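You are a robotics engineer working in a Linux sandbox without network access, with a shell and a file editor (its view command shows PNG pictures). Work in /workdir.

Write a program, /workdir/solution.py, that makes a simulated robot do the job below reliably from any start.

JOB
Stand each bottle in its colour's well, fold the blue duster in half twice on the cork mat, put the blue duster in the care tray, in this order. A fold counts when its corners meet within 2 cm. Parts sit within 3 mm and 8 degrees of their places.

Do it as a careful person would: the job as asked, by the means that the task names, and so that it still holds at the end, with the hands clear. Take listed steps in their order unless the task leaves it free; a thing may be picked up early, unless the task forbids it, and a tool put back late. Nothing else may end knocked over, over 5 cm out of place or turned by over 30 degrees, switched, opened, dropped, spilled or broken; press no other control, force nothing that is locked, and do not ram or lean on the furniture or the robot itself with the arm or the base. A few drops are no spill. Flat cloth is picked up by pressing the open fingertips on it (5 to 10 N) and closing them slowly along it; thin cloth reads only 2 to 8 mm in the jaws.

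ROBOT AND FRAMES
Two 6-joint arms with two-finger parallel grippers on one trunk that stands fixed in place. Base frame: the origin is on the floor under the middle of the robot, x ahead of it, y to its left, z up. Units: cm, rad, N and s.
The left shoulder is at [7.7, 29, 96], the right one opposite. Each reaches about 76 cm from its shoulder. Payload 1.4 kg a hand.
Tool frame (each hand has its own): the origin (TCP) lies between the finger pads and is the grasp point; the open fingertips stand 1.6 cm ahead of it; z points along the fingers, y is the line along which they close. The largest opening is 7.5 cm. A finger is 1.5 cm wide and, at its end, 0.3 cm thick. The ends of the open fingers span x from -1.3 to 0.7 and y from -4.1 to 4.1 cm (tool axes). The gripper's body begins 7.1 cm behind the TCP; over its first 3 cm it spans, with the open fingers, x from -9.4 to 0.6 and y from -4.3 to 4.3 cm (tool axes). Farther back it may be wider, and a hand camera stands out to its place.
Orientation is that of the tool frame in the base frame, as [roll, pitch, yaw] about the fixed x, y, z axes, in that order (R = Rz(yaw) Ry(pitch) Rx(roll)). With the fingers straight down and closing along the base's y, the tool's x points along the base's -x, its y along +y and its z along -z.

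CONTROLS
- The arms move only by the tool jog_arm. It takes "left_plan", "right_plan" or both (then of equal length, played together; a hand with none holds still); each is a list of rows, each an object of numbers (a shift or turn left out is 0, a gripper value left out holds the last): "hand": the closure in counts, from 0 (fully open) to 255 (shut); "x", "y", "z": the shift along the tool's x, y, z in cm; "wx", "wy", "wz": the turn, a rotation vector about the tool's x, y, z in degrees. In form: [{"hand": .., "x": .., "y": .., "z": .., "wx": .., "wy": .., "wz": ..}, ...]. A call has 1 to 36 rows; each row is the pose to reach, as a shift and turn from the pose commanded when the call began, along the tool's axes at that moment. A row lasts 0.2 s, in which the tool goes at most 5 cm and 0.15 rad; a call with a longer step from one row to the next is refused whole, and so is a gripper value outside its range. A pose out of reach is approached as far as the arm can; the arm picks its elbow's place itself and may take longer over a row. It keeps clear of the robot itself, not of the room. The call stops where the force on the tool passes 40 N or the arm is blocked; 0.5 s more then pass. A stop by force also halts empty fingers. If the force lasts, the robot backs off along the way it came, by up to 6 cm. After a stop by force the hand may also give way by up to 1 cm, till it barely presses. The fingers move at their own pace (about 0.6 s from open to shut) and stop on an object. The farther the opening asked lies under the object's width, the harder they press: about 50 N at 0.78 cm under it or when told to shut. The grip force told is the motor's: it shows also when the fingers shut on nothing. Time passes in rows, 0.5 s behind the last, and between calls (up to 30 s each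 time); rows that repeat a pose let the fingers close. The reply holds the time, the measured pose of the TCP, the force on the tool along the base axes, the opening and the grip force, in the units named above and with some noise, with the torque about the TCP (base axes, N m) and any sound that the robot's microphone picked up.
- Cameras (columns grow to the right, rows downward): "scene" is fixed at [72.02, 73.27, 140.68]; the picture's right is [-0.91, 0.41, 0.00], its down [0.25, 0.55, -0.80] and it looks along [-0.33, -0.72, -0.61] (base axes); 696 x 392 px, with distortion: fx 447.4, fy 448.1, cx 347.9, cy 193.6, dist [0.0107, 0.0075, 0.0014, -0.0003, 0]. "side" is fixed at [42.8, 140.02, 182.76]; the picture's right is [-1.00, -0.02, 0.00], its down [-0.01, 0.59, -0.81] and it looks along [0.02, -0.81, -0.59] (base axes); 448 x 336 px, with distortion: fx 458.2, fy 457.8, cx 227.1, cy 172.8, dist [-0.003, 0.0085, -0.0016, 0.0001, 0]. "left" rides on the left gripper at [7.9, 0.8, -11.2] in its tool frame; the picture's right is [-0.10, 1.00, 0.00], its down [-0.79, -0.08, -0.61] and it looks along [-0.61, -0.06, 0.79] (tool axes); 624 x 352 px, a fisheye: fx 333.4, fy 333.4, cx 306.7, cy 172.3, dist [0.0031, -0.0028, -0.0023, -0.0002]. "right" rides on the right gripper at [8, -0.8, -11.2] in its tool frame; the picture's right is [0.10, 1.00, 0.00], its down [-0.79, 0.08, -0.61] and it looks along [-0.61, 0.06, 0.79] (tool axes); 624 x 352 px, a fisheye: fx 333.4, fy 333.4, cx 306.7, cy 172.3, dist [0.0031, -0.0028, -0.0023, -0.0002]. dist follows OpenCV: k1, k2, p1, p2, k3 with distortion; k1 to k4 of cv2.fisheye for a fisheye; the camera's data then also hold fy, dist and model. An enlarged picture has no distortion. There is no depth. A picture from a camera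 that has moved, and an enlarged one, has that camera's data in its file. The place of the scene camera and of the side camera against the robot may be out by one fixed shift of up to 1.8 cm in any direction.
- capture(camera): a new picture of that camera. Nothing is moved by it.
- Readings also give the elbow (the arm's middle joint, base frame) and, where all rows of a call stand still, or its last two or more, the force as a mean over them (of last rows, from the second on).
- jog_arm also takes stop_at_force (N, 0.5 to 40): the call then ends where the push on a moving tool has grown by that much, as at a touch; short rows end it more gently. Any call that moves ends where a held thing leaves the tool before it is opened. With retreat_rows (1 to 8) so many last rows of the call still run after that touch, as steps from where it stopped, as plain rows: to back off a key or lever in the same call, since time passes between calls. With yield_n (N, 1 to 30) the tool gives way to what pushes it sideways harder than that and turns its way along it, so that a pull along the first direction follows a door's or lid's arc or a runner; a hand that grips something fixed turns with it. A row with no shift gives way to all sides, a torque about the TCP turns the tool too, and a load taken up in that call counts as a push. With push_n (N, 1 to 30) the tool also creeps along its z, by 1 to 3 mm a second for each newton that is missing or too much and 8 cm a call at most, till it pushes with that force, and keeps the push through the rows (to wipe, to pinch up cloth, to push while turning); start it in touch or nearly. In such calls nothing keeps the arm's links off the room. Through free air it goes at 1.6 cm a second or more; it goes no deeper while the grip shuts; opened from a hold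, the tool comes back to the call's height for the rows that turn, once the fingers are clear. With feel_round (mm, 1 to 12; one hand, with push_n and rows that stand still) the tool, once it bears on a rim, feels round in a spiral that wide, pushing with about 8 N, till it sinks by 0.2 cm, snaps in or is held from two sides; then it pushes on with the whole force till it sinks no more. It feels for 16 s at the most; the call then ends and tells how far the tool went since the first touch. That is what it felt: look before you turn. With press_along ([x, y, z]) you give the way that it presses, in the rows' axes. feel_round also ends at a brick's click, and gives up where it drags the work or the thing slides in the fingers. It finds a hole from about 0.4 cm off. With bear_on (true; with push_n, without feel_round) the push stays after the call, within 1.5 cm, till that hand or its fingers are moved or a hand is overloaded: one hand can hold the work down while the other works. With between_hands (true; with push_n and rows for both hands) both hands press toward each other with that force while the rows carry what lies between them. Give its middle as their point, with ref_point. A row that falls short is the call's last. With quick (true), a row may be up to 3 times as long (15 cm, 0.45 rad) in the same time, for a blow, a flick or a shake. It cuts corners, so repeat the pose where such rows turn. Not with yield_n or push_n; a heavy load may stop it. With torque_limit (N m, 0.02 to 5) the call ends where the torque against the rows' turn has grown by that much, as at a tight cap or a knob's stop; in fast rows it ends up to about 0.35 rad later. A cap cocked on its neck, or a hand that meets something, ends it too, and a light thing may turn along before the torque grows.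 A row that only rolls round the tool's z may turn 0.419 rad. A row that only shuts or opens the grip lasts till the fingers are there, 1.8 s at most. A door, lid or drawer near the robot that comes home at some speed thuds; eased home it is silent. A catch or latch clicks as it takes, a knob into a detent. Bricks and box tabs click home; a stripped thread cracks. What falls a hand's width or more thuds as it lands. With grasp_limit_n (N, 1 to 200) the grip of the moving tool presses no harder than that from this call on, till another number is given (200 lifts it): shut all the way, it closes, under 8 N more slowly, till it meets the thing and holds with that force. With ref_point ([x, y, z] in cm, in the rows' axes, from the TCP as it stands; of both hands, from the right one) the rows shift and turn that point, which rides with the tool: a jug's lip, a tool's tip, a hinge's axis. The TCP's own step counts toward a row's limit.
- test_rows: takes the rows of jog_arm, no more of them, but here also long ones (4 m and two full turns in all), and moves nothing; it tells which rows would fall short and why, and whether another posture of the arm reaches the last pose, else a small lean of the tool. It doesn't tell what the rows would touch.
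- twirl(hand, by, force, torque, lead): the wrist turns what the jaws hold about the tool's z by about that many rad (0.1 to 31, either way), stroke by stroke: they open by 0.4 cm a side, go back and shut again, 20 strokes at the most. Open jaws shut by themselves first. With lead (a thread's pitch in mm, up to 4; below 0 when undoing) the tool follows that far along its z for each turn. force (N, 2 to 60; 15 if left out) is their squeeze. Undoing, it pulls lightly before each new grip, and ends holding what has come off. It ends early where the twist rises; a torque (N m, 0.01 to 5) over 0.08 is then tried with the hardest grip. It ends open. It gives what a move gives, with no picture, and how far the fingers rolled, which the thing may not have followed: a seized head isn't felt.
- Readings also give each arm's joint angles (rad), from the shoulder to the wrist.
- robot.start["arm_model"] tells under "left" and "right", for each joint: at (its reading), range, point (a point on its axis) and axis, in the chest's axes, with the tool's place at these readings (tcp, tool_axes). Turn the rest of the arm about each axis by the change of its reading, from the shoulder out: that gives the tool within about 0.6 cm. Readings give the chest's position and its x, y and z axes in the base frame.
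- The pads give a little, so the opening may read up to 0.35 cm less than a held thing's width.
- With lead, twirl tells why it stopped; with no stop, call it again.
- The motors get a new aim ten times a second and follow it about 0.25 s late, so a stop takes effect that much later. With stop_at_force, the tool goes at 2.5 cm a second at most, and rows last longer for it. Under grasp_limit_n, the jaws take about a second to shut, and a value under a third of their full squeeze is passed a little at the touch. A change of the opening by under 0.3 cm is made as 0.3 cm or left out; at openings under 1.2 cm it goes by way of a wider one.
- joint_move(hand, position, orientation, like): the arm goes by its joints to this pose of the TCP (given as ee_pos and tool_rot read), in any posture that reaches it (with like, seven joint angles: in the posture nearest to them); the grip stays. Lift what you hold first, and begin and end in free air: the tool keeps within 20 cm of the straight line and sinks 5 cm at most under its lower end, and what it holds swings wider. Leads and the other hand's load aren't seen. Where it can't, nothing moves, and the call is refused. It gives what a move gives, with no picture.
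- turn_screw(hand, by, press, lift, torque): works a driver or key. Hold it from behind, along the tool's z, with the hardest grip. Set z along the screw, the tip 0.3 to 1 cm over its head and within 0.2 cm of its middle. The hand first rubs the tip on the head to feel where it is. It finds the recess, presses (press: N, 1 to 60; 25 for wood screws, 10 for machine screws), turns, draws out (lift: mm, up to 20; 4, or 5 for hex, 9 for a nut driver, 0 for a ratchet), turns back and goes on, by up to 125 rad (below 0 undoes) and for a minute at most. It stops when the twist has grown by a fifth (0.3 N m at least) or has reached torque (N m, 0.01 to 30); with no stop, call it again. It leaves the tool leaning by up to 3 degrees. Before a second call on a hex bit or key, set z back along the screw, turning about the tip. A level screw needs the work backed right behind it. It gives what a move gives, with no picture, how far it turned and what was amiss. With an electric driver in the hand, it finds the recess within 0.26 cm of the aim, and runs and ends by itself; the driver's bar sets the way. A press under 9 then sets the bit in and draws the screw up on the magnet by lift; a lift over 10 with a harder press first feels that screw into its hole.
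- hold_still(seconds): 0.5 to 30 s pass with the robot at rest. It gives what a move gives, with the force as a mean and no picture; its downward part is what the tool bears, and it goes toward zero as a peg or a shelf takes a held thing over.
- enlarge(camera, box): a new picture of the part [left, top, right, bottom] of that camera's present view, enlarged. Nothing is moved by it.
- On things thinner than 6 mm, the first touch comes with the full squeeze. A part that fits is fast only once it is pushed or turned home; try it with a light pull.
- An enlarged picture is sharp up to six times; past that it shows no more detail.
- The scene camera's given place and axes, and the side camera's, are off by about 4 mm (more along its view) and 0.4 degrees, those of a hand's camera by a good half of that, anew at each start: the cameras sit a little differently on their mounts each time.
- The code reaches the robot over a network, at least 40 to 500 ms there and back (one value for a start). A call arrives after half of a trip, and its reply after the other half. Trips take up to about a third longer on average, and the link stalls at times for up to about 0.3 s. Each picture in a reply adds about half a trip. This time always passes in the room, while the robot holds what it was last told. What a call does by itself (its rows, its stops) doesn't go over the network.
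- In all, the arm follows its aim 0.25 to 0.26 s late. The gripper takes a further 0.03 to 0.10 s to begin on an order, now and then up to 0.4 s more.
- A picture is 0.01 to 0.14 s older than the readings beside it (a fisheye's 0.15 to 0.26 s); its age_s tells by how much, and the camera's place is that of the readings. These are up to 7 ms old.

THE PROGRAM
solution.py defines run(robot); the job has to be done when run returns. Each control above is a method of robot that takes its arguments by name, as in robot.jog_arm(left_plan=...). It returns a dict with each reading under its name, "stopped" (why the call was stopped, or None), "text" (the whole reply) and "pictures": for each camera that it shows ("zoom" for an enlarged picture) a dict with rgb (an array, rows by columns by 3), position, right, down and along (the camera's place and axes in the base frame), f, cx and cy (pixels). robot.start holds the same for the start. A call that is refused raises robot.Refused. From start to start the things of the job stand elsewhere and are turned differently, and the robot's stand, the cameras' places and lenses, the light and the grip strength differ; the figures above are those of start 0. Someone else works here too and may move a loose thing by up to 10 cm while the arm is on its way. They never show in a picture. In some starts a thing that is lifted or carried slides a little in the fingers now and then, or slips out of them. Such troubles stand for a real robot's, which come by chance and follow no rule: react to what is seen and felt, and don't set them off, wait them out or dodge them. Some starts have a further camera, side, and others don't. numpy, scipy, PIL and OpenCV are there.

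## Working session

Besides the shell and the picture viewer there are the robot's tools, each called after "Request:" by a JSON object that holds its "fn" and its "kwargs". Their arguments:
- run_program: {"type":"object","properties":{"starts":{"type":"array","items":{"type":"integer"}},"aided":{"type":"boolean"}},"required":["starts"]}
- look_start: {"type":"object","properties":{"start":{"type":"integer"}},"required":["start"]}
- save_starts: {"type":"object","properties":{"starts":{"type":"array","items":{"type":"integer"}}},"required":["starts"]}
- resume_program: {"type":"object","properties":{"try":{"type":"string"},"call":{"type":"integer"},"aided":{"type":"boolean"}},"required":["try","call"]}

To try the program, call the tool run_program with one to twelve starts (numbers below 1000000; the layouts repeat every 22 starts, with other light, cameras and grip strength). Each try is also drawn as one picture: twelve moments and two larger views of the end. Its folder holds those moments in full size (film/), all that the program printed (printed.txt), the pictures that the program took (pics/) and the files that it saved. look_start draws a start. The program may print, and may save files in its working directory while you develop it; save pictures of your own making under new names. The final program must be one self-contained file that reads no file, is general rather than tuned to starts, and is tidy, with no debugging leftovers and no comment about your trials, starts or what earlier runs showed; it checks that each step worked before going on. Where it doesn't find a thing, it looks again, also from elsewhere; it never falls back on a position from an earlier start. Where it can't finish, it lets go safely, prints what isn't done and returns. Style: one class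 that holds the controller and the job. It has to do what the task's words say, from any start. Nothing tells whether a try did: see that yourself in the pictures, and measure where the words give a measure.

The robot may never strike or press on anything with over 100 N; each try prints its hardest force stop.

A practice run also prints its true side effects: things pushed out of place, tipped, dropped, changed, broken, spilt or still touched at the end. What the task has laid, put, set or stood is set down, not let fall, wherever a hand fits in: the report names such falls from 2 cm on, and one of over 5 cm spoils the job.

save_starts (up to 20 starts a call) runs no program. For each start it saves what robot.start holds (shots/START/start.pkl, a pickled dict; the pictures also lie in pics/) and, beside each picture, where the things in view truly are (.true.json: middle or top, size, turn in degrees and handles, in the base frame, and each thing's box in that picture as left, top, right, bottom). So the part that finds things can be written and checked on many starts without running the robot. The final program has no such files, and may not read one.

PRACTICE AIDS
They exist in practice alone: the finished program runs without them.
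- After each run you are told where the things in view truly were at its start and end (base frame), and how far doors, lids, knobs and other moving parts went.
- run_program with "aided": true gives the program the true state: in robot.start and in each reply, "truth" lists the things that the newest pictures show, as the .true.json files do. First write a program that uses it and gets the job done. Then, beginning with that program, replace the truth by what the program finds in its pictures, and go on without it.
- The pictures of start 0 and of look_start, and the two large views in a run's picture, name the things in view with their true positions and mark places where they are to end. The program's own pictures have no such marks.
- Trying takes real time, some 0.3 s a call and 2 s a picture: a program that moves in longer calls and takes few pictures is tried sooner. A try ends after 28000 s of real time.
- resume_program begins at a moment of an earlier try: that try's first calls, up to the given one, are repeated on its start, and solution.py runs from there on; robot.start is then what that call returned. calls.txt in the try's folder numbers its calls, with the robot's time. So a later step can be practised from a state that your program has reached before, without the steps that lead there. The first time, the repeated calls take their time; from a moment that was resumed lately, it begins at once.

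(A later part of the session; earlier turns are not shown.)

```bash
cd /workdir; cat dev/harness.py dev/b.py dev/e2.py dev/e3.py dev/build.sh dev/ex.py dev/dg.py
```

```text
import sys,pickle,time,traceback,os; sys.path.insert(0,'/workdir/dev')
from job import *
np.set_printoptions(precision=2,suppress=True,linewidth=200)
def fmt(v):
    if isinstance(v,(float,np.floating)): return f'{v:.2f}'
    if isinstance(v,dict): return '{'+', '.join(f'{k}: {fmt(x)}' for k,x in v.items())+'}'
    if isinstance(v,(tuple,list)): return '('+', '.join(fmt(x) for x in v)+')'
    return str(v)
class Spy:
    def __init__(s,robot,n=0):
        s.r=robot; s.start=robot.start; s.Refused=robot.Refused; s.n=n; s.truth={}; s.f=open('log.txt','w'); s.t=0; s.see(robot.start); s.calls=[('start',{},{k:v for k,v in robot.start.items() if k!='pictures'})]
    def see(s,rep):
        for t in rep.get('truth') or []: s.truth[t['name']]=dict(s.truth.get(t['name'],{}),**t,n=s.n)
    def __getattr__(s,name):
        def call(**k):
            s.n+=1
            rep=getattr(s.r,name)(**k); s.see(rep); s.t=rep.get('t',s.t)
            s.calls.append((name,k,{a:b for a,b in rep.items() if a!='pictures'}))
            if name in('capture','enlarge'): s.f.write(f"  #{s.n} {name} {k['camera']}\n")
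            else:
                hs=[h for h in HANDS if h+'_plan' in k or k.get('hand')==h] or HANDS
                o={a:b for a,b in k.items() if not a.endswith('_plan') and a!='press_along'}
                s.f.write(f"  #{s.n} t{rep.get('t')} {name} n={len(k.get(hs[0]+'_plan',[]))} {o or ''} "+' | '.join(f"{h[0]} {rep[h+'_ee_pos']} F{rep[h+'_contact_force']} w{rep[h+'_gripper_width']}" for h in hs)+(f" STOP {rep['stopped']}" if rep.get('stopped') else '')+''.join(' SHORT '+l[:5]+l[l.find('(row'):][:110] for l in rep['text'].split('\n') if 'out of reach' in l)+''.join(' LEANT '+l[:150] for l in rep['text'].split('\n') if 'leant' in l)+''.join(' SND '+l for l in rep['text'].split('\n') if 'sound' in l.lower() or 'hear' in l.lower())+'\n')
            s.f.flush(); return rep
        return call
class Dev(CareKitJob):
    def note(s,*v):
        s.robot.f.write(' '.join(fmt(x) for x in v)+'\n'); s.robot.f.flush()
    def T(s,name,key='centre'):
        return np.array(s.robot.truth[name][key],float)+s.off
    def get_bearings(s):
        super().get_bearings()
        s.off=s.mat-np.array(s.robot.truth['cork mat']['top']) if 'cork mat' in s.robot.truth else np.zeros(3)
    def corners(s,say=True):
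        t=s.robot.truth['blue duster']; k=np.array(t['own_corners'])+s.off
        if say: s.note('TRUE corners',(k-s.mat).round(1).tolist(),'open',t.get('lies_open'),'top',t.get('top_z'),'sides',norm(k-np.roll(k,-1,0)).round(1),'n',t['n'])
        return k
    def look_at_duster(s,*a,**k):
        m=super().look_at_duster(*a,**k)
        if m is not None and 'blue duster' in s.robot.truth:
            s.note('MAP',s.robot.n,'area',m.area,'hidden',m.hidden); s.dump_map(m,s.corners())
        elif m is not None: s.note('MAP',s.robot.n,'area',m.area,'hidden',m.hidden); s.dump_map(m,None)
        return m
    def dump_map(s,m,k):
        tops=[np.nan_to_num(sample(v.rgb,project(v,at_height(plane_grid(m.grid[170,170],34,.1),s.mat[2]+.1)))).clip(0,255).astype(np.uint8) for v in m.views]
        s.last_map=f'map{s.robot.n:03d}.pkl'
        pickle.dump(dict(mask=np.packbits(m.mask),unseen=np.packbits(m.mask),shape=m.mask.shape,mat=np.r_[m.grid[170,170],s.mat[2]],corners=k,cams=[(v.name,v.position) for v in m.views],tops=[cv2.imencode('.jpg',t,[1,95])[1] for t in tops],truth=s.robot.truth.get('blue duster')),open(f'map{s.robot.n:03d}.pkl','wb'))
    def planned(s,m,spots):
        d=pickle.load(open(s.last_map,'rb')); d['spots']={**d.get('spots',{}),**{h:dict(vars(p),place=p.anchor-p.inward*p.width/2) for h,p in spots.items()}}; pickle.dump(d,open(s.last_map,'wb'))
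    def grips(s,tag,hands):
        if 'blue duster' not in s.robot.truth: return
        k=s.corners(False)
        s.note(tag,*[f"{h} w{s.opening(h)} corner{norm(k-s.tip(h)).argmin()} d{norm(k-s.tip(h)).min():.1f}" for h in hands])
    def pinch(s,spots,*a,**k):
        ok=super().pinch(spots,*a,**k); s.note('PINCH',ok,*[f'{h} w{s.opening(h)}' for h in spots]); return ok
    def snap(s,name='scene',hands=HANDS,drop=36):
        p=np.array([s.tip(h) for h in hands]); s.look_closer(name,np.r_[p+[0,5,5],p+[0,-5,5],p+[0,5,-drop],p+[0,-5,-drop]])
    def hang(s,*a):
        r=super().hang(*a); s.grips('HUNG span %.1f'%r,a[0]); return r
    def stage(s,name,cam='scene',at=None,size=MAT_SIDE):
        at=s.tray.bed if name in('in3','done3') else at
        s.look_closer(cam,at_height(rectangle(s.mat if at is None else at,0,size),s.mat[2]))
        s.note('STAGE',name,s.robot.n,*[(s.tip(h)-s.mat).round(1) for h in HANDS])
        if 'blue duster' in s.robot.truth: s.corners()
    def save(s,tag=''):
        d={k:v for k,v in s.__dict__.items() if k!='robot' and not callable(v)}
        d=pickle.loads(pickle.dumps(d))
        for v in list(d['views'].values()): v.rgb=v.rgb.astype(np.float16)
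        for l in d['edges_seen'].values():
            for v,e in l:
                if not any(v is w for w in d['views'].values()): v.rgb=None
        d['state']={k:v for k,v in d['state'].items() if k!='pictures'}
        pickle.dump((d,s.robot.n,s.robot.truth),open(f'ck{s.robot.n}{tag}.pkl','wb')); s.note('CHECKPOINT',s.robot.n,tag)
def restore(cls,fn,robot=None):
    d,n,truth=pickle.load(open(fn,'rb')); j=cls.__new__(cls); j.__dict__.update(d)
    for v in j.views.values(): v.rgb=v.rgb.astype(np.float32)
    if robot is not None: j.robot=Spy(robot,n); j.robot.truth={**truth,**j.robot.truth}; j.state=robot.start if 'left_ee_pos' in robot.start else j.state
    else: j.robot=SimpleNamespace(truth=truth,f=sys.stdout,n=n)
    return j
def guarded(job,f):
    t=time.time()
    try: f(); job.note('END ok',job.robot.t,time.time()-t)
    except Exception: job.note(traceback.format_exc()); print(traceback.format_exc()[-70:])
    pickle.dump(job.robot.calls,open('calls.pkl','wb'))

def resume(cls,robot,table):
    st=int(os.getcwd().split('start')[-1].split('_')[0]); return restore(cls,'/workdir/runs/'+table[st],robot)

def start_no(): return int(os.getcwd().split('start')[-1].split('_')[0])

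def pop():
    q=open('/workdir/queue.txt').read().strip().split('\n'); open('/workdir/queue.txt','w').write('\n'.join(q[1:])+'\n'); return eval(q[0])

def close(j,h,tag,size=5):
    p=j.tip(h); ax=j.pose(h)[1]; j.views[h].tool=j.reading(h)
    pic=j.robot.enlarge(camera=h,box=[200,90,420,214]) if h=='left' else j.robot.enlarge(camera=h,box=[196,90,416,214])
    k=j.corners(False); d=k-p; near=np.argsort(norm(d)); near=[i for i in near if norm(d[i])<7]
    u=unit(ax[:2,1]); j.note('STAGE',tag,'w',j.opening(h),'tip',(p-j.mat).round(1),*[f'c{i} y{d[i,:2]@u:.1f} x{d[i,:2]@across(u):.1f} z{k[i,2]-j.mat[2]:.1f}' for i in sorted(near)])
import sys; sys.path.insert(0,'/workdir/dev')
from harness import *
def variant(st):
    v=dict(place1=[(3.3,2.8)],wipe1=4.0,open1=2.5,place2=(3.3,3.2),part3=0.5,bite3=3.2,end3=5.5,wipe3=2.0)
    if st%2: v.update(place1=[(2.6,2.2),(2.4,1.0)],wipe1=0.,open1=4.5)
    if st%4>=2: v.update(part3=0.33)
    return v
def run(robot):
    j=Dev(Spy(robot)); st=start_no(); j.rounds=10; j.v=variant(st); j.note('VARIANT',j.v)
    def f():
        j.get_bearings()
        try: j.stand_bottles()
        except Unfinished as e: j.note('BOTTLES',str(e)); return
        j.fold_and_stow_duster()
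    guarded(j,f)
import sys; sys.path.insert(0,'/workdir/dev')
from harness import *
def ridge(place,closing,width=4.5,facing=None): return SimpleNamespace(anchor=place,inward=closing,width=width,facing=facing,slide=0.,step=0.,lead=0.,push=7)
class X(Dev):
    def spread4(s,tag):
        k=s.corners(False); d=norm(k[:,None,:2]-k[None,:,:2])
        s.note('EXP',tag,(k-s.mat).round(1).tolist(),'pair d',np.sort(d[np.triu_indices(4,1)]).round(1))
    def pic(s,name,size=MAT_SIDE,at=None):
        s.stage(name,at=at,size=size); s.spread4(name)
    def true_flat(s):
        k=s.corners(False)[:,:2]; near=np.argsort(k[:,0])[:2]; l,r=sorted(near,key=lambda i:-k[i,1]); return k[l],k[r]
    def fold1(s,duster,v):
        c=clean_edge(duster); s.note('EXP seen-true',*[c[h].place-t for h,t in zip(HANDS,s.true_flat())])
        along=unit(c['left'].place-c['right'].place); ahead=-across(along); sides=dict(zip(HANDS,(1,-1)))
        spots={h:ridge(c[h].place+ahead*v.get('mid',14.75)-sides[h]*along*v.get('inset',2),ahead,v.get('width',4.5),bearing(ahead)+v.get('face',(1,1))[sides[h]<0]*np.pi/2) for h in HANDS}
        if not s.try_pinch(spots,duster): s.note('EXP no pinch'); return
        s.pic('pinched')
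        span=norm(s.tip('left')-s.tip('right')); right=s.work_place()+[0,(DUSTER_SIDE-span)/2]; lanes={'left':right+[0,span],'right':right}
        face={h:s.stance(h)[2]-bearing(ahead) for h in HANDS}; face={h:np.pi/2*np.sign(f) for h,f in face.items()}
        s.sweep(lanes,AHEAD,[(16,9),(17,17.5)],{h:upright(face[h]) for h in HANDS},3); s.pic('hung')
        s.sweep(lanes,AHEAD,[(15,14),(10,8),(5,4),(1,2.5)],{h:np.r_[v.get('lean',.5),0,face[h]] for h in HANDS},3); s.pic('drawn')
        s.release({h:-v.get('wipe',1.5)*AHEAD for h in HANDS},3.0); s.duster_place=s.work_place()+[7,15]
        d=s.survey_duster(); b=box_of(d); s.note('EXP box',b.size,b.filled); s.pic('fold1'); s.save(); return d
    def fold2(s,duster,v):
        b=box_of(duster); centre=b.corner+b.ahead*(b.size[0]/2+v.get('dx',0))+b.left*b.size[1]/2
        if not s.try_pinch({'right':ridge(centre,b.left,v.get('width',5),bearing(b.ahead))},duster): s.note('EXP no pinch'); return
        s.pic('pinched'); lanes={'right':centre}
        s.sweep(lanes,b.left,[(1,9),(4,17.5)],{'right':upright(bearing(b.ahead))},3); s.pic('hung')
        s.sweep(lanes,b.left,[(2,14),(-3,8),(-8,4),(-12,2.8)],{'right':np.r_[v.get('lean',.5)*b.left,bearing(b.ahead)]},3); s.pic('drawn')
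        s.release({'right':-1.5*b.left},3.0); s.duster_place=centre-5*b.left
        d=s.survey_duster(); b=box_of(d); s.note('EXP box',b.size,b.filled); s.pic('fold2'); s.save(); return d
    def page(s,duster,v):
        b=box_of(duster); mid=b.corner+b.ahead*b.size[0]*v.get('part',.5); face=bearing(b.ahead); s.travel({'left':s.lookout('left',.3)})
        if not s.try_pinch({'right':scoop(mid,b.left,v.get('bite',3),v.get('width',4.5),face,v.get('step',.3),v.get('lead',1.2),5)},duster,1.5): s.note('EXP no pinch'); return
        s.pic('pinched'); lanes={'right':mid+b.left*b.size[1]}; w={'right':np.r_[v.get('lean',-.5)*b.left,face]}
        s.sweep(lanes,-b.left,[(21.5,8),(17,13)],{'right':upright(face)}); s.pic('apex')
        s.sweep(lanes,-b.left,[(12.5,9.5),(8,5.7),v.get('place',(3,3.2))],w); s.pic('placed')
        s.release({'right':4.5*b.left}); s.duster_place=mid+22*b.left
        d=s.survey_duster(); b=box_of(d); s.note('EXP box',b.size,b.filled); s.pic('fold2'); s.save(); return d
    def tent(s,duster,v):
        b=box_of(duster); near=b.corner+b.left*b.size[1]/2; far=near+b.ahead*b.size[0]; face=bearing(b.ahead); bite=v.get('bite',2.3)
        fs=v.get('face',(-1,1)); s.travel({'left':s.lookout('left',.5)})
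        first=scoop(far,-b.ahead,bite,3.8,face+fs[0]*np.pi/2,.3,1.2,5)
        second=ridge(near+1.2*b.ahead,b.left,4,face) if v.get('ridge') else scoop(near,b.ahead,bite,3.8,face+fs[1]*np.pi/2,.3,1.2,5)
        if not (s.try_pinch({'right':second},duster,1.5) and s.try_pinch({'left':first},duster,1.5,['right'])): s.note('EXP no pinch'); return
        s.pic('pinched'); lanes={'right':near+(1.2 if v.get('ridge') else bite-.5)*b.ahead,'left':far-(bite-.5)*b.ahead}
        w={'left':np.r_[-.4*b.ahead,face+fs[0]*np.pi/2],'right':np.r_[.4*b.ahead,second.facing]}
        s.sweep(lanes,b.left,[(1,9),(6,17.5)],w,3); s.pic('hung')
        s.sweep(lanes,b.left,[(4,14),(-1,8),(-6,4),(-10,2.8)],{h:w[h]+np.r_[v.get('lean',.4)*b.left,0] for h in w},3); s.pic('drawn')
        s.release({'right':-3*b.ahead,'left':3*b.ahead},3.0); s.duster_place=(near+far)/2-3*b.left
        d=s.survey_duster(); b=box_of(d); s.note('EXP box',b.size,b.filled); s.pic('fold2'); s.save(); return d
    def slow(s,duster,v):
        b=box_of(duster); mid=b.corner+b.ahead*v.get('x',1.3); face=bearing(b.ahead); h='right'
        spot=scoop(mid,b.left,v.get('bite',3),v.get('width',4.5),face,v.get('step',0))
        def shot(tag):
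            time.sleep(.35); s.robot.enlarge(camera=h,box=[176,70,436,216]); s.note('STAGE',tag); s.spread4(tag); s.note('EXP tip',s.tip(h)-s.on_mat(spot.anchor),np.degrees(s.stance(h)),s.opening(h),s.state['right_contact_force'])
        jog=s.jog
        def slowjog(plans,**o):
            if 'push_n' not in o: return jog(plans,**o)
            rows=plans[h]; o['push_n']=v.get('push',7); vec=lambda r:np.array([r[k] for k in('x','y','z','wx','wy','wz')]); base=np.zeros(6); cuts=[0,6,9,11,len(rows)]
            for a,c in zip(cuts,cuts[1:]):
                jog({h:[dict(zip(('x','y','z','wx','wy','wz'),(vec(r)-base).tolist()),hand=r['hand']) for r in rows[a:c]]},bear_on=True,**o); base=vec(rows[c-1]); shot('row%d'%c)
        s.jog=slowjog; s.try_pinch({h:spot},duster,1.5); shot('lifted'); s.shift(h,5*UP); shot('high')
    def two(s,duster,v):
        b=box_of(duster); face=bearing(b.ahead); mid=b.corner+b.ahead*b.size[0]*v.get('part',.35)
        for h,rim,inw in(('right',mid,b.left),('left',mid+b.left*b.size[1],-b.left)):
            if h=='left':
                s.travel({'right':s.lookout('right',.1)},7.5); duster=s.look_at_duster(); b=box_of(duster); rim=b.corner+b.ahead*b.size[0]*v.get('part',.35)+b.left*b.size[1]
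            spot=scoop(rim,inw,v.get('bite',3.3),v.get('width',4.5),face,v.get('step',.3),v.get('lead',1.2),v.get('push',5))
            def shot(tag):
                time.sleep(.35); s.robot.enlarge(camera=h,box=[150,60,460,234]); s.note('STAGE',tag+h); s.note('EXP',tag,h,'tip',s.tip(h)-s.on_mat(spot.anchor),np.degrees(s.stance(h)),s.opening(h))
            s.try_pinch({h:spot},duster,0.5); shot('lifted'); s.shift(h,6*UP); shot('high'); s.spread4('high'); s.shift(h,-6*UP); s.release({h:0*inw},4.5)
    def shot(s,h,tag):
        time.sleep(.35); s.robot.enlarge(camera=h,box=[150,60,460,234]); s.note('STAGE',tag); s.spread4(tag); s.note('EXP tip',s.tip(h)-s.mat,s.opening(h))
    def iron(s,duster,v):
        h='left'; k=s.corners(False); c=k[k[:,2].argmax(),:2]; st={h:upright(0)}; y=np.array([0,1.])
        s.travel({'right':s.lookout('right',.1)})
        s.travel(s.hover({h:c-[.6,3]},7,st),0); s.shot(h,'before')
        s.lead({h:[s.on_mat(c-[.6,3],v['z']),s.on_mat(c+[-.6,v['to']],v['z'])]},st,1.); s.shot(h,'stroked')
        if v.get('push'):
            ax=s.pose(h)[1]; s.jog({h:[make_row(-UP@ax*d) for d in(.5,1,1.5,1.5,1.5,1.5,1.5,1.5,1.5,1.5,1.5)]},push_n=v['push'],press_along=(-UP@ax).tolist(),bear_on=True); s.shot(h,'pressed')
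        s.shift(h,7*UP); s.shot(h,'after')
def run(robot):
    ck,what,v=pop(); j=restore(X,'/workdir/runs/'+ck,robot)
    def f():
        d=j.look_at_duster(); j.spread4('begin')
        for w in what.split(','):
            d=getattr(j,w)(d,v)
            if d is None: break
    guarded(j,f)
import sys; sys.path.insert(0,'/workdir/dev')
from harness import *
class X(Dev):
    def spread4(s,tag):
        k=s.corners(False); d=norm(k[:,None,:2]-k[None,:,:2])
        s.note('EXP',tag,(k-s.mat).round(1).tolist(),'pair d',np.sort(d[np.triu_indices(4,1)]).round(1))
    def pic(s,name,size=30,at=None,h=None):
        s.stage(name,at=s.focus if at is None else at,size=size); s.spread4(name)
        if h: s.note('EXP   tip',s.tip(h)-s.mat,np.degrees(s.stance(h)).round(),s.opening(h))
    def page(s,duster,v):
        h='left'; b=box_of(duster); mid=b.corner+b.ahead*b.size[0]*v.get('part',.5); face=bearing(b.ahead); s.focus=mid+18*b.left
        s.note('EXP box',b.corner-s.mat[:2],b.size)
        if not s.try_pinch({h:scoop(mid,b.left,v.get('bite',3),v.get('width',4.5),face,v.get('step',.3),v.get('lead',1.2),5)},duster,1.5): s.note('EXP no pinch'); return
        s.pic('pinched',at=mid+10*b.left,h=h); lanes={h:mid+b.left*b.size[1]}; lean=v.get('lean',.9); w=lambda l:{h:np.r_[-l*b.left,face]}
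        s.sweep(lanes,-b.left,[(21.5,8),(17,13)],w(0.2))
        s.sweep(lanes,-b.left,[(12.5,10.5),(8,7.5),v.get('place',(4,4))],w(lean)); s.pic('placed',h=h)
        st={h:s.stance(h)}; s.set_fingers([h],v.get('open',2.0)); s.pic('opened',h=h)
        s.lead({h:[s.tip(h)+at_height(4*b.left,v.get('rise',0)),s.tip(h)+at_height(6*b.left,7)]},st,2.5); s.duster_place=mid+22*b.left
        d=s.survey_duster(); b=box_of(d); s.note('EXP box',b.corner-s.mat[:2],b.size,b.filled); s.pic('fold2'); s.save(); return d
    def stow(s,duster,v):
        h='right'; b=box_of(duster); crease=b.corner+b.ahead*b.size[0]*v.get('part3',.5); s.focus=crease+5*b.left
        s.travel({'left':s.lookout('left',.3)})
        if not s.try_pinch({h:scoop(crease,b.left,v.get('bite3',3.2),5,bearing(b.ahead),v.get('step3',.45),v.get('lead3',1.2),5)},duster,1.5): s.note('EXP no pinch'); return
        s.pic('pinched3',h=h); start=s.tip(h)[:2]
        s.sweep({h:start},-b.left,[(3,3),(9,6)],{h:s.stance(h)}); s.pic('lifted3',at=crease-3*b.left,h=h)
        way=-across(direction(s.tray.yaw)); w={h:np.r_[-v.get('lean3',.5)*way,s.tray.yaw]}
        s.sweep({h:s.tray.bed},way,[(-12,6),(-7.5,5),(-4,3.5),(v.get('end3',4.5),2.4)],w); s.pic('in',at=s.tray.bed,h=h)
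        s.duster_place=s.tray.bed; s.release({h:v.get('wipe3',2.5)*way},3.0); s.pic('done',at=s.tray.bed)
    def shot(s,h,tag):
        time.sleep(.35); s.robot.enlarge(camera=h,box=[150,60,460,234]); s.note('STAGE',tag); s.spread4(tag); s.note('EXP   tip',s.tip(h)-s.mat,s.opening(h))
    def iron(s,duster,v):
        h='left'; b=box_of(duster); c=b.corner+b.size[0]*b.ahead+b.size[1]*b.left; out=unit(b.ahead+b.left); st={h:upright(bearing(out))}; s.focus=c-5*out
        s.travel(s.hover({h:c-7*out},7,st),v.get('open',0)); s.shot(h,'before')
        for z in v['z']:
            s.lead({h:[s.on_mat(c-7*out,3),s.on_mat(c-6*out,z+.3)]},st,2.)
            s.lead({h:[s.on_mat(c-4*out,z),s.on_mat(c-.5*out,z)]},st,1.); s.shot(h,'stroked')
            s.lead({h:[s.on_mat(c+1.5*out,z),s.on_mat(c+2*out,4),s.on_mat(c-7*out,7)]},st,1.5); s.shot(h,'after')
        d=s.survey_duster(); b=box_of(d); s.note('EXP box',b.corner-s.mat[:2],b.size,b.filled); s.pic('ironed',size=20)
    def dab(s,duster,v):
        h='left'; b=box_of(duster); c=b.corner+b.size[0]*b.ahead+b.size[1]*b.left; out=unit(b.ahead+b.left); st={h:upright(bearing(out))}; s.focus=c-5*out
        s.travel(s.hover({h:c-7*out},7,st),v.get('open',0)); s.shot(h,'before')
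        for d in v['d']:
            s.lead({h:[s.on_mat(c-(d+1.5)*out,1.5),s.on_mat(c-d*out,1.)]},st,2.)
            ax=s.pose(h)[1]; s.jog({h:[make_row(-UP@ax*d) for d in(.5,1,1.5,1.5,1.5,1.5,1.5,1.5,1.5,1.5,1.5)]},push_n=v.get('push',8),press_along=(-UP@ax).tolist(),bear_on=True); s.shot(h,'pressed')
            s.shift(h,3*UP)
        s.shift(h,5*UP); s.shot(h,'after')
        d=s.survey_duster(); b=box_of(d); s.note('EXP box',b.corner-s.mat[:2],b.size,b.filled); s.pic('ironed',size=20)
def run(robot):
    ck,what,v=pop(); j=restore(X,'/workdir/runs/'+ck,robot); j.note('EXP',what,v)
    def f():
        d=j.look_at_duster(); j.spread4('begin')
        for w in what.split(','):
            d=getattr(j,w)(d,v)
            if d is None: break
    guarded(j,f)
cd /workdir; cat src/*.py > dev/job.py
from t import *
import re
from callpics import fit
ims=[]
for r in sys.argv[1].split(','):
    d=glob.glob(f'/workdir/runs/{r}*')[0]; print('==',d[-11:]); L=open(d+'/log.txt').read().split('\n')
    fs=[f for f in sorted(glob.glob(d+'/pics/*.png'),key=lambda f:int(os.path.basename(f).split('_')[0])) if not os.path.basename(f).startswith('000')]
    pics=[i for i,l in enumerate(L) if re.match(r'  #\d+ (enlarge|capture)',l)]; fs=fs[-len(pics):]
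    for i,l in enumerate(L):
        if re.match(r'VARIANT|GRIP|HUNG|EXP|PINCH|pressed|stances|Trace|\w*Error',l): print(l.strip()[:170])
        elif 'STOP' in l or 'SHORT' in l: print(l.split()[0],l[max(l.find('STOP'),l.find('SHORT')):][:110].strip())
        if l.startswith('STAGE') and (len(sys.argv)<4 or l.split()[1] in sys.argv[3].split(',')): ims.append((d.split('/')[-1][:3]+' '+l.split()[1],fs[pics.index(max(p for p in pics if p<i))]))
cols=int(sys.argv[2]); w=1400//cols; asp=float(os.environ.get("A",.62))
sheet([label(fit(np.clip(pic(f)['rgb']*1.3,0,255).astype(np.uint8),w,int(w*asp)),t) for t,f in ims],cols=cols,w=w)
from t import *
import re
for d in sorted(glob.glob(f'/workdir/runs/{sys.argv[1]}*'),key=lambda d:int(d.split('start')[-1].split('_')[0])):
    out=[]
    for l in open(d+'/log.txt'):
        l=l.strip()
        if l.startswith('BOX'): out.append('\n B'+l.split()[1]+l.split()[2][0]+' '+re.sub(r'\s+',' ',l[l.rfind('['):]))
        elif l.startswith('PINCH'): out.append(l.replace('PINCH ','P').replace('left ','l').replace('right ','r').replace('True','+').replace('False','-'))
        elif l.startswith('HUNG'): out.append(re.sub(r' w[\d.]+','',l).replace('HUNG span ','H').replace('left corner','l').replace('right corner','r'))
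        elif l.startswith('SIGHT'): out.append('S'+re.sub(r'\s+',' ',l[l.rfind('['):]))
        elif l.startswith('STAGE'): out.append(l.split()[1])
        elif l.startswith(('BOTTLES','EXP','END')): out.append(l)
        elif 'STOP' in l and 'stop_at_force' not in l: out.append('STOP'+l.split()[0]+l[l.find('STOP')+4:][:40])
        elif 'SHORT' in l: out.append('short'+l.split()[0])
    print('==',d.split('/')[-1],' '.join(out))
```

```bash
cd /workdir; for r in 056 070 072 073; do d=$(ls -d runs/${r}_*); echo == $d; grep -E '^EXP|^PINCH|^stances' $d/log.txt | cut -c1-200; done; ls runs | tail -30 | tr '\n' ' '
```

```text
== runs/056_start11
EXP begin ((9.80, 9.40, 0.10), (-19.20, 5.90, 0.90), (-17.00, -22.20, 0.90), (11.30, -18.90, 0.90)) pair d [28.2 28.3 28.5 29.2 39.3 41.4]
EXP seen-true [-0.27 -0.17] [ 0.33 -0.87]
stances {left: [-0. -0. 96.], right: [-0.  2. 96.]} 0.00 95.55 95.55
PINCH True left w0.18 right w0.22
EXP pinched ((7.20, 9.20, 0.10), (-16.60, 6.20, 0.90), (-14.10, -21.90, 1.10), (8.90, -19.20, 0.90)) pair d [23.2 24.  28.2 28.5 36.  37.7]
EXP hung ((-2.50, 10.30, 4.70), (-3.70, 9.50, 5.20), (-2.10, -17.90, 4.20), (0.70, -17.90, 5.50)) pair d [ 1.4  2.8 27.4 27.8 28.2 28.4]
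EXP drawn ((-5.10, 10.60, 1.20), (-5.60, 9.20, 0.10), (-5.40, -18.70, 0.10), (-6.20, -17.70, 1.50)) pair d [ 1.3  1.5 26.9 27.9 28.3 29.3]
EXP box [14.69 29.59] 0.99
EXP fold1 ((-5.10, 10.50, 1.20), (-5.60, 9.20, 0.10), (-5.40, -18.70, 0.10), (-6.20, -17.70, 1.50)) pair d [ 1.3  1.4 26.9 27.9 28.2 29.2]
== runs/070_start11
EXP page,stow {}
EXP begin ((-5.10, 10.50, 1.20), (-5.60, 9.20, 0.10), (-5.40, -18.70, 0.10), (-6.20, -17.70, 1.50)) pair d [ 1.3  1.4 26.9 27.9 28.2 29.2]
EXP box [-19.4  -19.01] [14.7  29.57]
stances {left: [3. 0. 1.]} 0.00 0.47
PINCH True left w0.26
EXP pinched ((-5.10, 9.80, 1.00), (-5.60, 9.20, 0.10), (-7.10, -17.40, 2.20), (-7.80, -17.20, 3.80)) pair d [ 0.7  0.8 26.5 26.6 27.1 27.3]
EXP   tip [-12.17 -16.27   1.88] [3. 7. 0.] 0.26
EXP placed ((-5.10, 9.80, 1.00), (-5.60, 9.20, 0.10), (-6.90, 6.10, 4.90), (-7.70, 7.40, 5.50)) pair d [0.8 1.5 2.8 3.4 3.5 4.1]
EXP   tip [-12.28   6.54   4.21] [  0. -52.   0.] 0.22
EXP opened ((-5.10, 9.80, 1.00), (-5.60, 9.20, 0.10), (-6.60, 6.70, 3.30), (-7.10, 9.10, 3.80)) pair d [0.8 1.5 2.1 2.5 2.7 3.4]
EXP   tip [-12.23   6.48   4.22] [  0. -52.   0.] 2.04
EXP box [-19.64  -4.95] [14.8 15. ] 1.01
EXP fold2 ((-4.90, 9.80, 0.20), (-5.00, 9.60, 0.10), (-6.60, 8.50, 2.10), (-6.70, 10.40, 1.40)) pair d [0.2 1.9 1.9 1.9 1.9 2.1]
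stances {right: [17.  0.  1.]} 0.01 0.00
PINCH True right w0.3
EXP pinched3 ((-4.60, 10.40, 0.20), (-4.70, 10.30, 0.10), (-5.40, 7.70, 2.10), (-6.20, 10.50, 1.40)) pair d [0.1 1.5 1.6 2.7 2.8 2.9]
EXP   tip [-12.36  -1.05   1.87] [17. 11. -1.] 0.30
EXP lifted3 ((-5.00, -1.00, 0.20), (-5.10, -1.10, 0.10), (-5.40, -3.30, 1.90), (-6.60, -0.90, 1.40)) pair d [0.1 1.5 1.6 2.2 2.3 2.7]
EXP   tip [-12.52 -10.45   6.1 ] [16. 11. -1.] 0.30
EXP in ((-3.70, -34.50, 0.60), (-3.70, -34.60, 0.40), (-2.60, -38.00, 2.20), (-5.00, -35.00, 1.70)) pair d [0.1 1.4 1.4 3.6 3.7 3.8]
EXP   tip [ -8.14 -47.9    2.69] [-1. 28.  3.] 0.30
EXP done ((-3.70, -34.50, 0.60), (-3.70, -34.50, 0.40), (-2.60, -38.00, 2.20), (-5.00, -35.00, 1.70)) pair d [0.  1.4 1.4 3.7 3.7 3.8]
== runs/072_start11
EXP iron {z: (0.80, 0.40, 0.00)}
EXP begin ((-4.90, 9.80, 0.20), (-5.00, 9.60, 0.10), (-6.60, 8.50, 2.10), (-6.70, 10.40, 1.40)) pair d [0.2 1.9 1.9 1.9 1.9 2.1]
EXP before ((-4.90, 9.80, 0.20), (-5.00, 9.60, 0.10), (-6.60, 8.50, 2.10), (-6.70, 10.40, 1.40)) pair d [0.2 1.9 1.9 1.9 1.9 2.1]
EXP   tip [-9.81  5.07  6.93] 0.00
EXP stroked ((-4.90, 9.80, 0.20), (-5.00, 9.60, 0.10), (-6.00, 9.40, 1.90), (-6.70, 10.50, 1.30)) pair d [0.2 1.  1.2 1.3 1.9 1.9]
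EXP   tip [-4.94  9.53  0.81] 0.00
EXP after ((-4.90, 9.80, 0.20), (-5.00, 9.60, 0.10), (-6.00, 9.40, 1.90), (-6.70, 10.50, 1.30)) pair d [0.2 1.  1.2 1.3 1.9 1.9]
EXP   tip [-9.76  5.23  6.81] 0.00
EXP stroked ((-2.40, 12.60, 0.20), (-2.50, 12.40, 0.10), (-3.20, 12.50, 2.30), (-3.80, 13.60, 1.20)) pair d [0.2 0.7 0.8 1.3 1.7 1.8]
EXP   tip [-5.21  9.53  0.55] 0.00
EXP after ((-1.20, 13.90, 0.20), (-1.20, 13.70, 0.10), (-1.80, 13.80, 2.20), (-2.50, 14.90, 1.20)) pair d [0.2 0.6 0.6 1.3 1.6 1.8]
EXP   tip [-9.79  5.21  6.4 ] 0.00
EXP stroked ((1.30, 16.40, 0.20), (1.20, 16.20, 0.10), (1.40, 16.80, 2.20), (0.10, 17.50, 1.10)) pair d [0.2 0.4 0.6 1.5 1.6 1.7]
EXP   tip [-5.31  9.4   0.4 ] 0.00
EXP after ((2.80, 17.80, 0.20), (2.70, 17.60, 0.10), (2.80, 18.00, 2.00), (1.60, 18.80, 1.10)) pair d [0.2 0.2 0.4 1.4 1.6 1.6]
EXP   tip [-9.45  5.39  6.41] 0.00
EXP box [-11.46   3.41] [14.93 14.84] 0.97
EXP ironed ((2.80, 17.80, 0.20), (2.70, 17.60, 0.10), (2.80, 18.00, 2.00), (1.60, 18.80, 1.10)) pair d [0.2 0.2 0.4 1.4 1.6 1.6]
== runs/073_start11
EXP dab {d: (3, 1.50, 0.50)}
EXP begin ((-4.90, 9.80, 0.20), (-5.00, 9.60, 0.10), (-6.60, 8.50, 2.10), (-6.70, 10.40, 1.40)) pair d [0.2 1.9 1.9 1.9 1.9 2.1]
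EXP before ((-4.90, 9.80, 0.20), (-5.00, 9.60, 0.10), (-6.60, 8.50, 2.10), (-6.70, 10.40, 1.40)) pair d [0.2 1.9 1.9 1.9 1.9 2.1]
EXP   tip [-9.86  5.02  6.91] 0.00
EXP pressed ((-4.90, 9.80, 0.20), (-5.00, 9.60, 0.10), (-6.50, 9.50, 0.40), (-6.70, 10.10, 1.40)) pair d [0.2 0.6 1.5 1.6 1.8 1.8]
EXP   tip [-6.92  7.92  0.38] 0.00
EXP pressed ((-4.90, 9.80, 0.20), (-5.00, 9.60, 0.10), (-6.30, 9.20, 1.50), (-6.60, 10.10, 1.40)) pair d [0.2 0.9 1.4 1.5 1.7 1.7]
EXP   tip [-5.29  8.68  0.28] 0.00
EXP pressed ((-5.00, 9.80, 0.20), (-5.00, 9.60, 0.10), (-6.40, 9.10, 2.00), (-6.50, 10.30, 1.50)) pair d [0.2 1.2 1.5 1.6 1.6 1.7]
EXP   tip [-4.42  9.54 -0.02] 0.00
EXP after ((-4.90, 9.90, 0.30), (-5.00, 9.60, 0.10), (-6.30, 9.10, 1.70), (-6.50, 10.30, 1.40)) pair d [0.3 1.2 1.4 1.6 1.6 1.7]
EXP   tip [-4.82  9.54  5.65] 0.00
EXP box [-19.61  -5.  ] [14.8 15.2] 1.00
EXP ironed ((-4.90, 9.90, 0.30), (-5.00, 9.60, 0.10), (-6.30, 9.10, 1.70), (-6.50, 10.30, 1.40)) pair d [0.3 1.2 1.4 1.6 1.6 1.7]
055_start1 055_start10 055_start13 055_start15 055_start16 055_start19 055_start2 055_start6 055_start7 055_start8 055_start9 056_start11 057_start11 058_start11 059_start11 060_start11 061_start11 062_start11 063_start11 064_start11 065_start11 066_start11 067_start11 068_start11 069_start11 070_start11 071_start11 072_start11 073_start11 074_start16 
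```

```bash
cd /workdir/dev; A=.57 python3 ex.py 070,073 3 >/dev/null; cat mock.py t.py
```

```text
"""Dry run of the duster steps on an ideal robot, with synthetic maps."""
from harness import *
import glob
class Fake:
    def __init__(s,st): s.st=dict(st); s.f=open('/tmp/mock.log','w'); s.n=0; s.truth={}; s.t=0; s.calls=[]
    def jog_arm(s,**k):
        s.n+=1; rows=0
        for h in HANDS:
            if h+'_plan' in k:
                P=k[h+'_plan']; rows=len(P); r=P[-1]; R=Rotation.from_euler('xyz',s.st[h+'_tool_rot']).as_matrix()
                d=np.array([r['x'],r['y'],r['z']])
                if 'stop_at_force' in k: d=d*0.11
                s.st[h+'_ee_pos']=(np.array(s.st[h+'_ee_pos'])+R@d).tolist()
                s.st[h+'_tool_rot']=Rotation.from_matrix(R@turn(np.radians([r['wx'],r['wy'],r['wz']]))).as_euler('xyz').tolist()
                if 'hand' in r: s.st[h+'_gripper_width']=max(.2,7.5*(1-r['hand']/255))
        s.t+=.2*rows+.7; s.st=dict(s.st,stopped=None,text=''); return s.st
class M(Dev):
    def look(s,n): return s.views[n]
    def look_closer(s,n,p): return s.views[n]
    def shift_seen(s,*a): return np.zeros(2)
    def save(s): pass
    def planned(s,*a): pass
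    def find_tray(s,*a): return True
    def stage(s,n,*a,**k): print('  ',n,round(s.robot.t),*[(s.tip(h)-s.mat).round(1) for h in HANDS],*[np.degrees(s.stance(h)).round() for h in HANDS])
    def move(s,paths,**k):
        w=min(s.margin(h,p) for h in paths for p in paths[h]); n=len(next(iter(paths.values())))
        g=min(s.gaps({h:paths[h][i] for h in paths}).min() for i in range(n))
        if w<0.04 or g<2: print('     tight: margin %.2f gap %.1f'%(w,g),[f.name for f in traceback.extract_stack()[-5:-1]])
        return super().move(paths,**k)
    def sight_corner(s,h,guess,inward,reach): return SimpleNamespace(place=guess,inward=inward,wrong=0.01)
    def note(s,*v):
        if v[0] in('stances','BOX'): print('      ',*[fmt(x) for x in v])
    def look_at_duster(s,hands):
        g=plane_grid(s.duster_place,34,.2); w=s.work_place(); P=s.script.pop(0)
        if len(P)==2: c,size=P; P=np.array(c)+(SQUARE+.5)*size
        mask=cv2.fillPoly(np.zeros(g.shape[:2],np.uint8),[((np.array(P)+w-g[0,0])/.2).round().astype(np.int32)],1)>0
        return make_map(g,mask,mask&False,[])
def dry(v,ck='018_start4',mat=None):
    j=restore(M,sorted(glob.glob(f'/workdir/runs/{ck}/ck*'),key=lambda f:int(f.split('ck')[-1][:-4]))[0]); j.robot=Fake(j.state); j.v=v; j.rounds=9
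    if mat is not None:
        d=np.array(mat)-j.mat[:2]; j.mat[:2]+=d; j.tray.bed+=d; j.tray.middle+=d; j.duster_place=j.mat[:2].copy()
        for b in j.bottles.values(): b[:2]+=d
    j.script=[[(20,8),(14,17),(20,27),(25,17)],[(2,14),(20,-2),(27,3),(27,27),(20,30)],[(-2,0),(28,0),(28,25),(1,25)],[(-2,29.3),(28,29.3),(28,4),(1,4)],((-2,0),(26,29.2)),((0,0),(14.4,29.3)),((0,15),(14.4,14.3)),((-6,-26),(14.4,14.3))]
    t=time.time(); j.fold_and_stow_duster(); print('sim',j.robot.t,'cpu',time.time()-t)
import sys,pickle,json,time,glob,os; sys.path.insert(0,'/workdir/dev')
from job import *
np.set_printoptions(precision=2,suppress=True,linewidth=200)
def start(s): return pickle.load(open(f'/workdir/shots/{s}/start.pkl','rb'))
def truth(s):
    T={}
    for c in('scene','side','right','left'):
        for t in json.load(open(f'/workdir/shots/{s}/pics/000_{c}.true.json'))['things']: T.setdefault(t['name'],{}).update(t)
    return T
def pic(fn):
    d=json.load(open(fn[:-4]+'.json')); d['rgb']=cv2.imread(fn)[:,:,::-1].copy(); return d
def sheet(ims,out='/tmp/s.png',cols=3,w=560):
    ims=[cv2.resize(np.nan_to_num(i).astype(np.uint8),(w,int(w*ims[0].shape[0]/ims[0].shape[1])),interpolation=cv2.INTER_AREA) for i in ims]
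    while len(ims)%cols: ims.append(ims[0]*0)
    cv2.imwrite(out,np.vstack([np.hstack(ims[i:i+cols]) for i in range(0,len(ims),cols)])[:,:,::-1])
def label(im,t): im=np.nan_to_num(im).astype(np.uint8).copy(); cv2.putText(im,t,(4,18),0,.6,(255,255,0),2); return im
```

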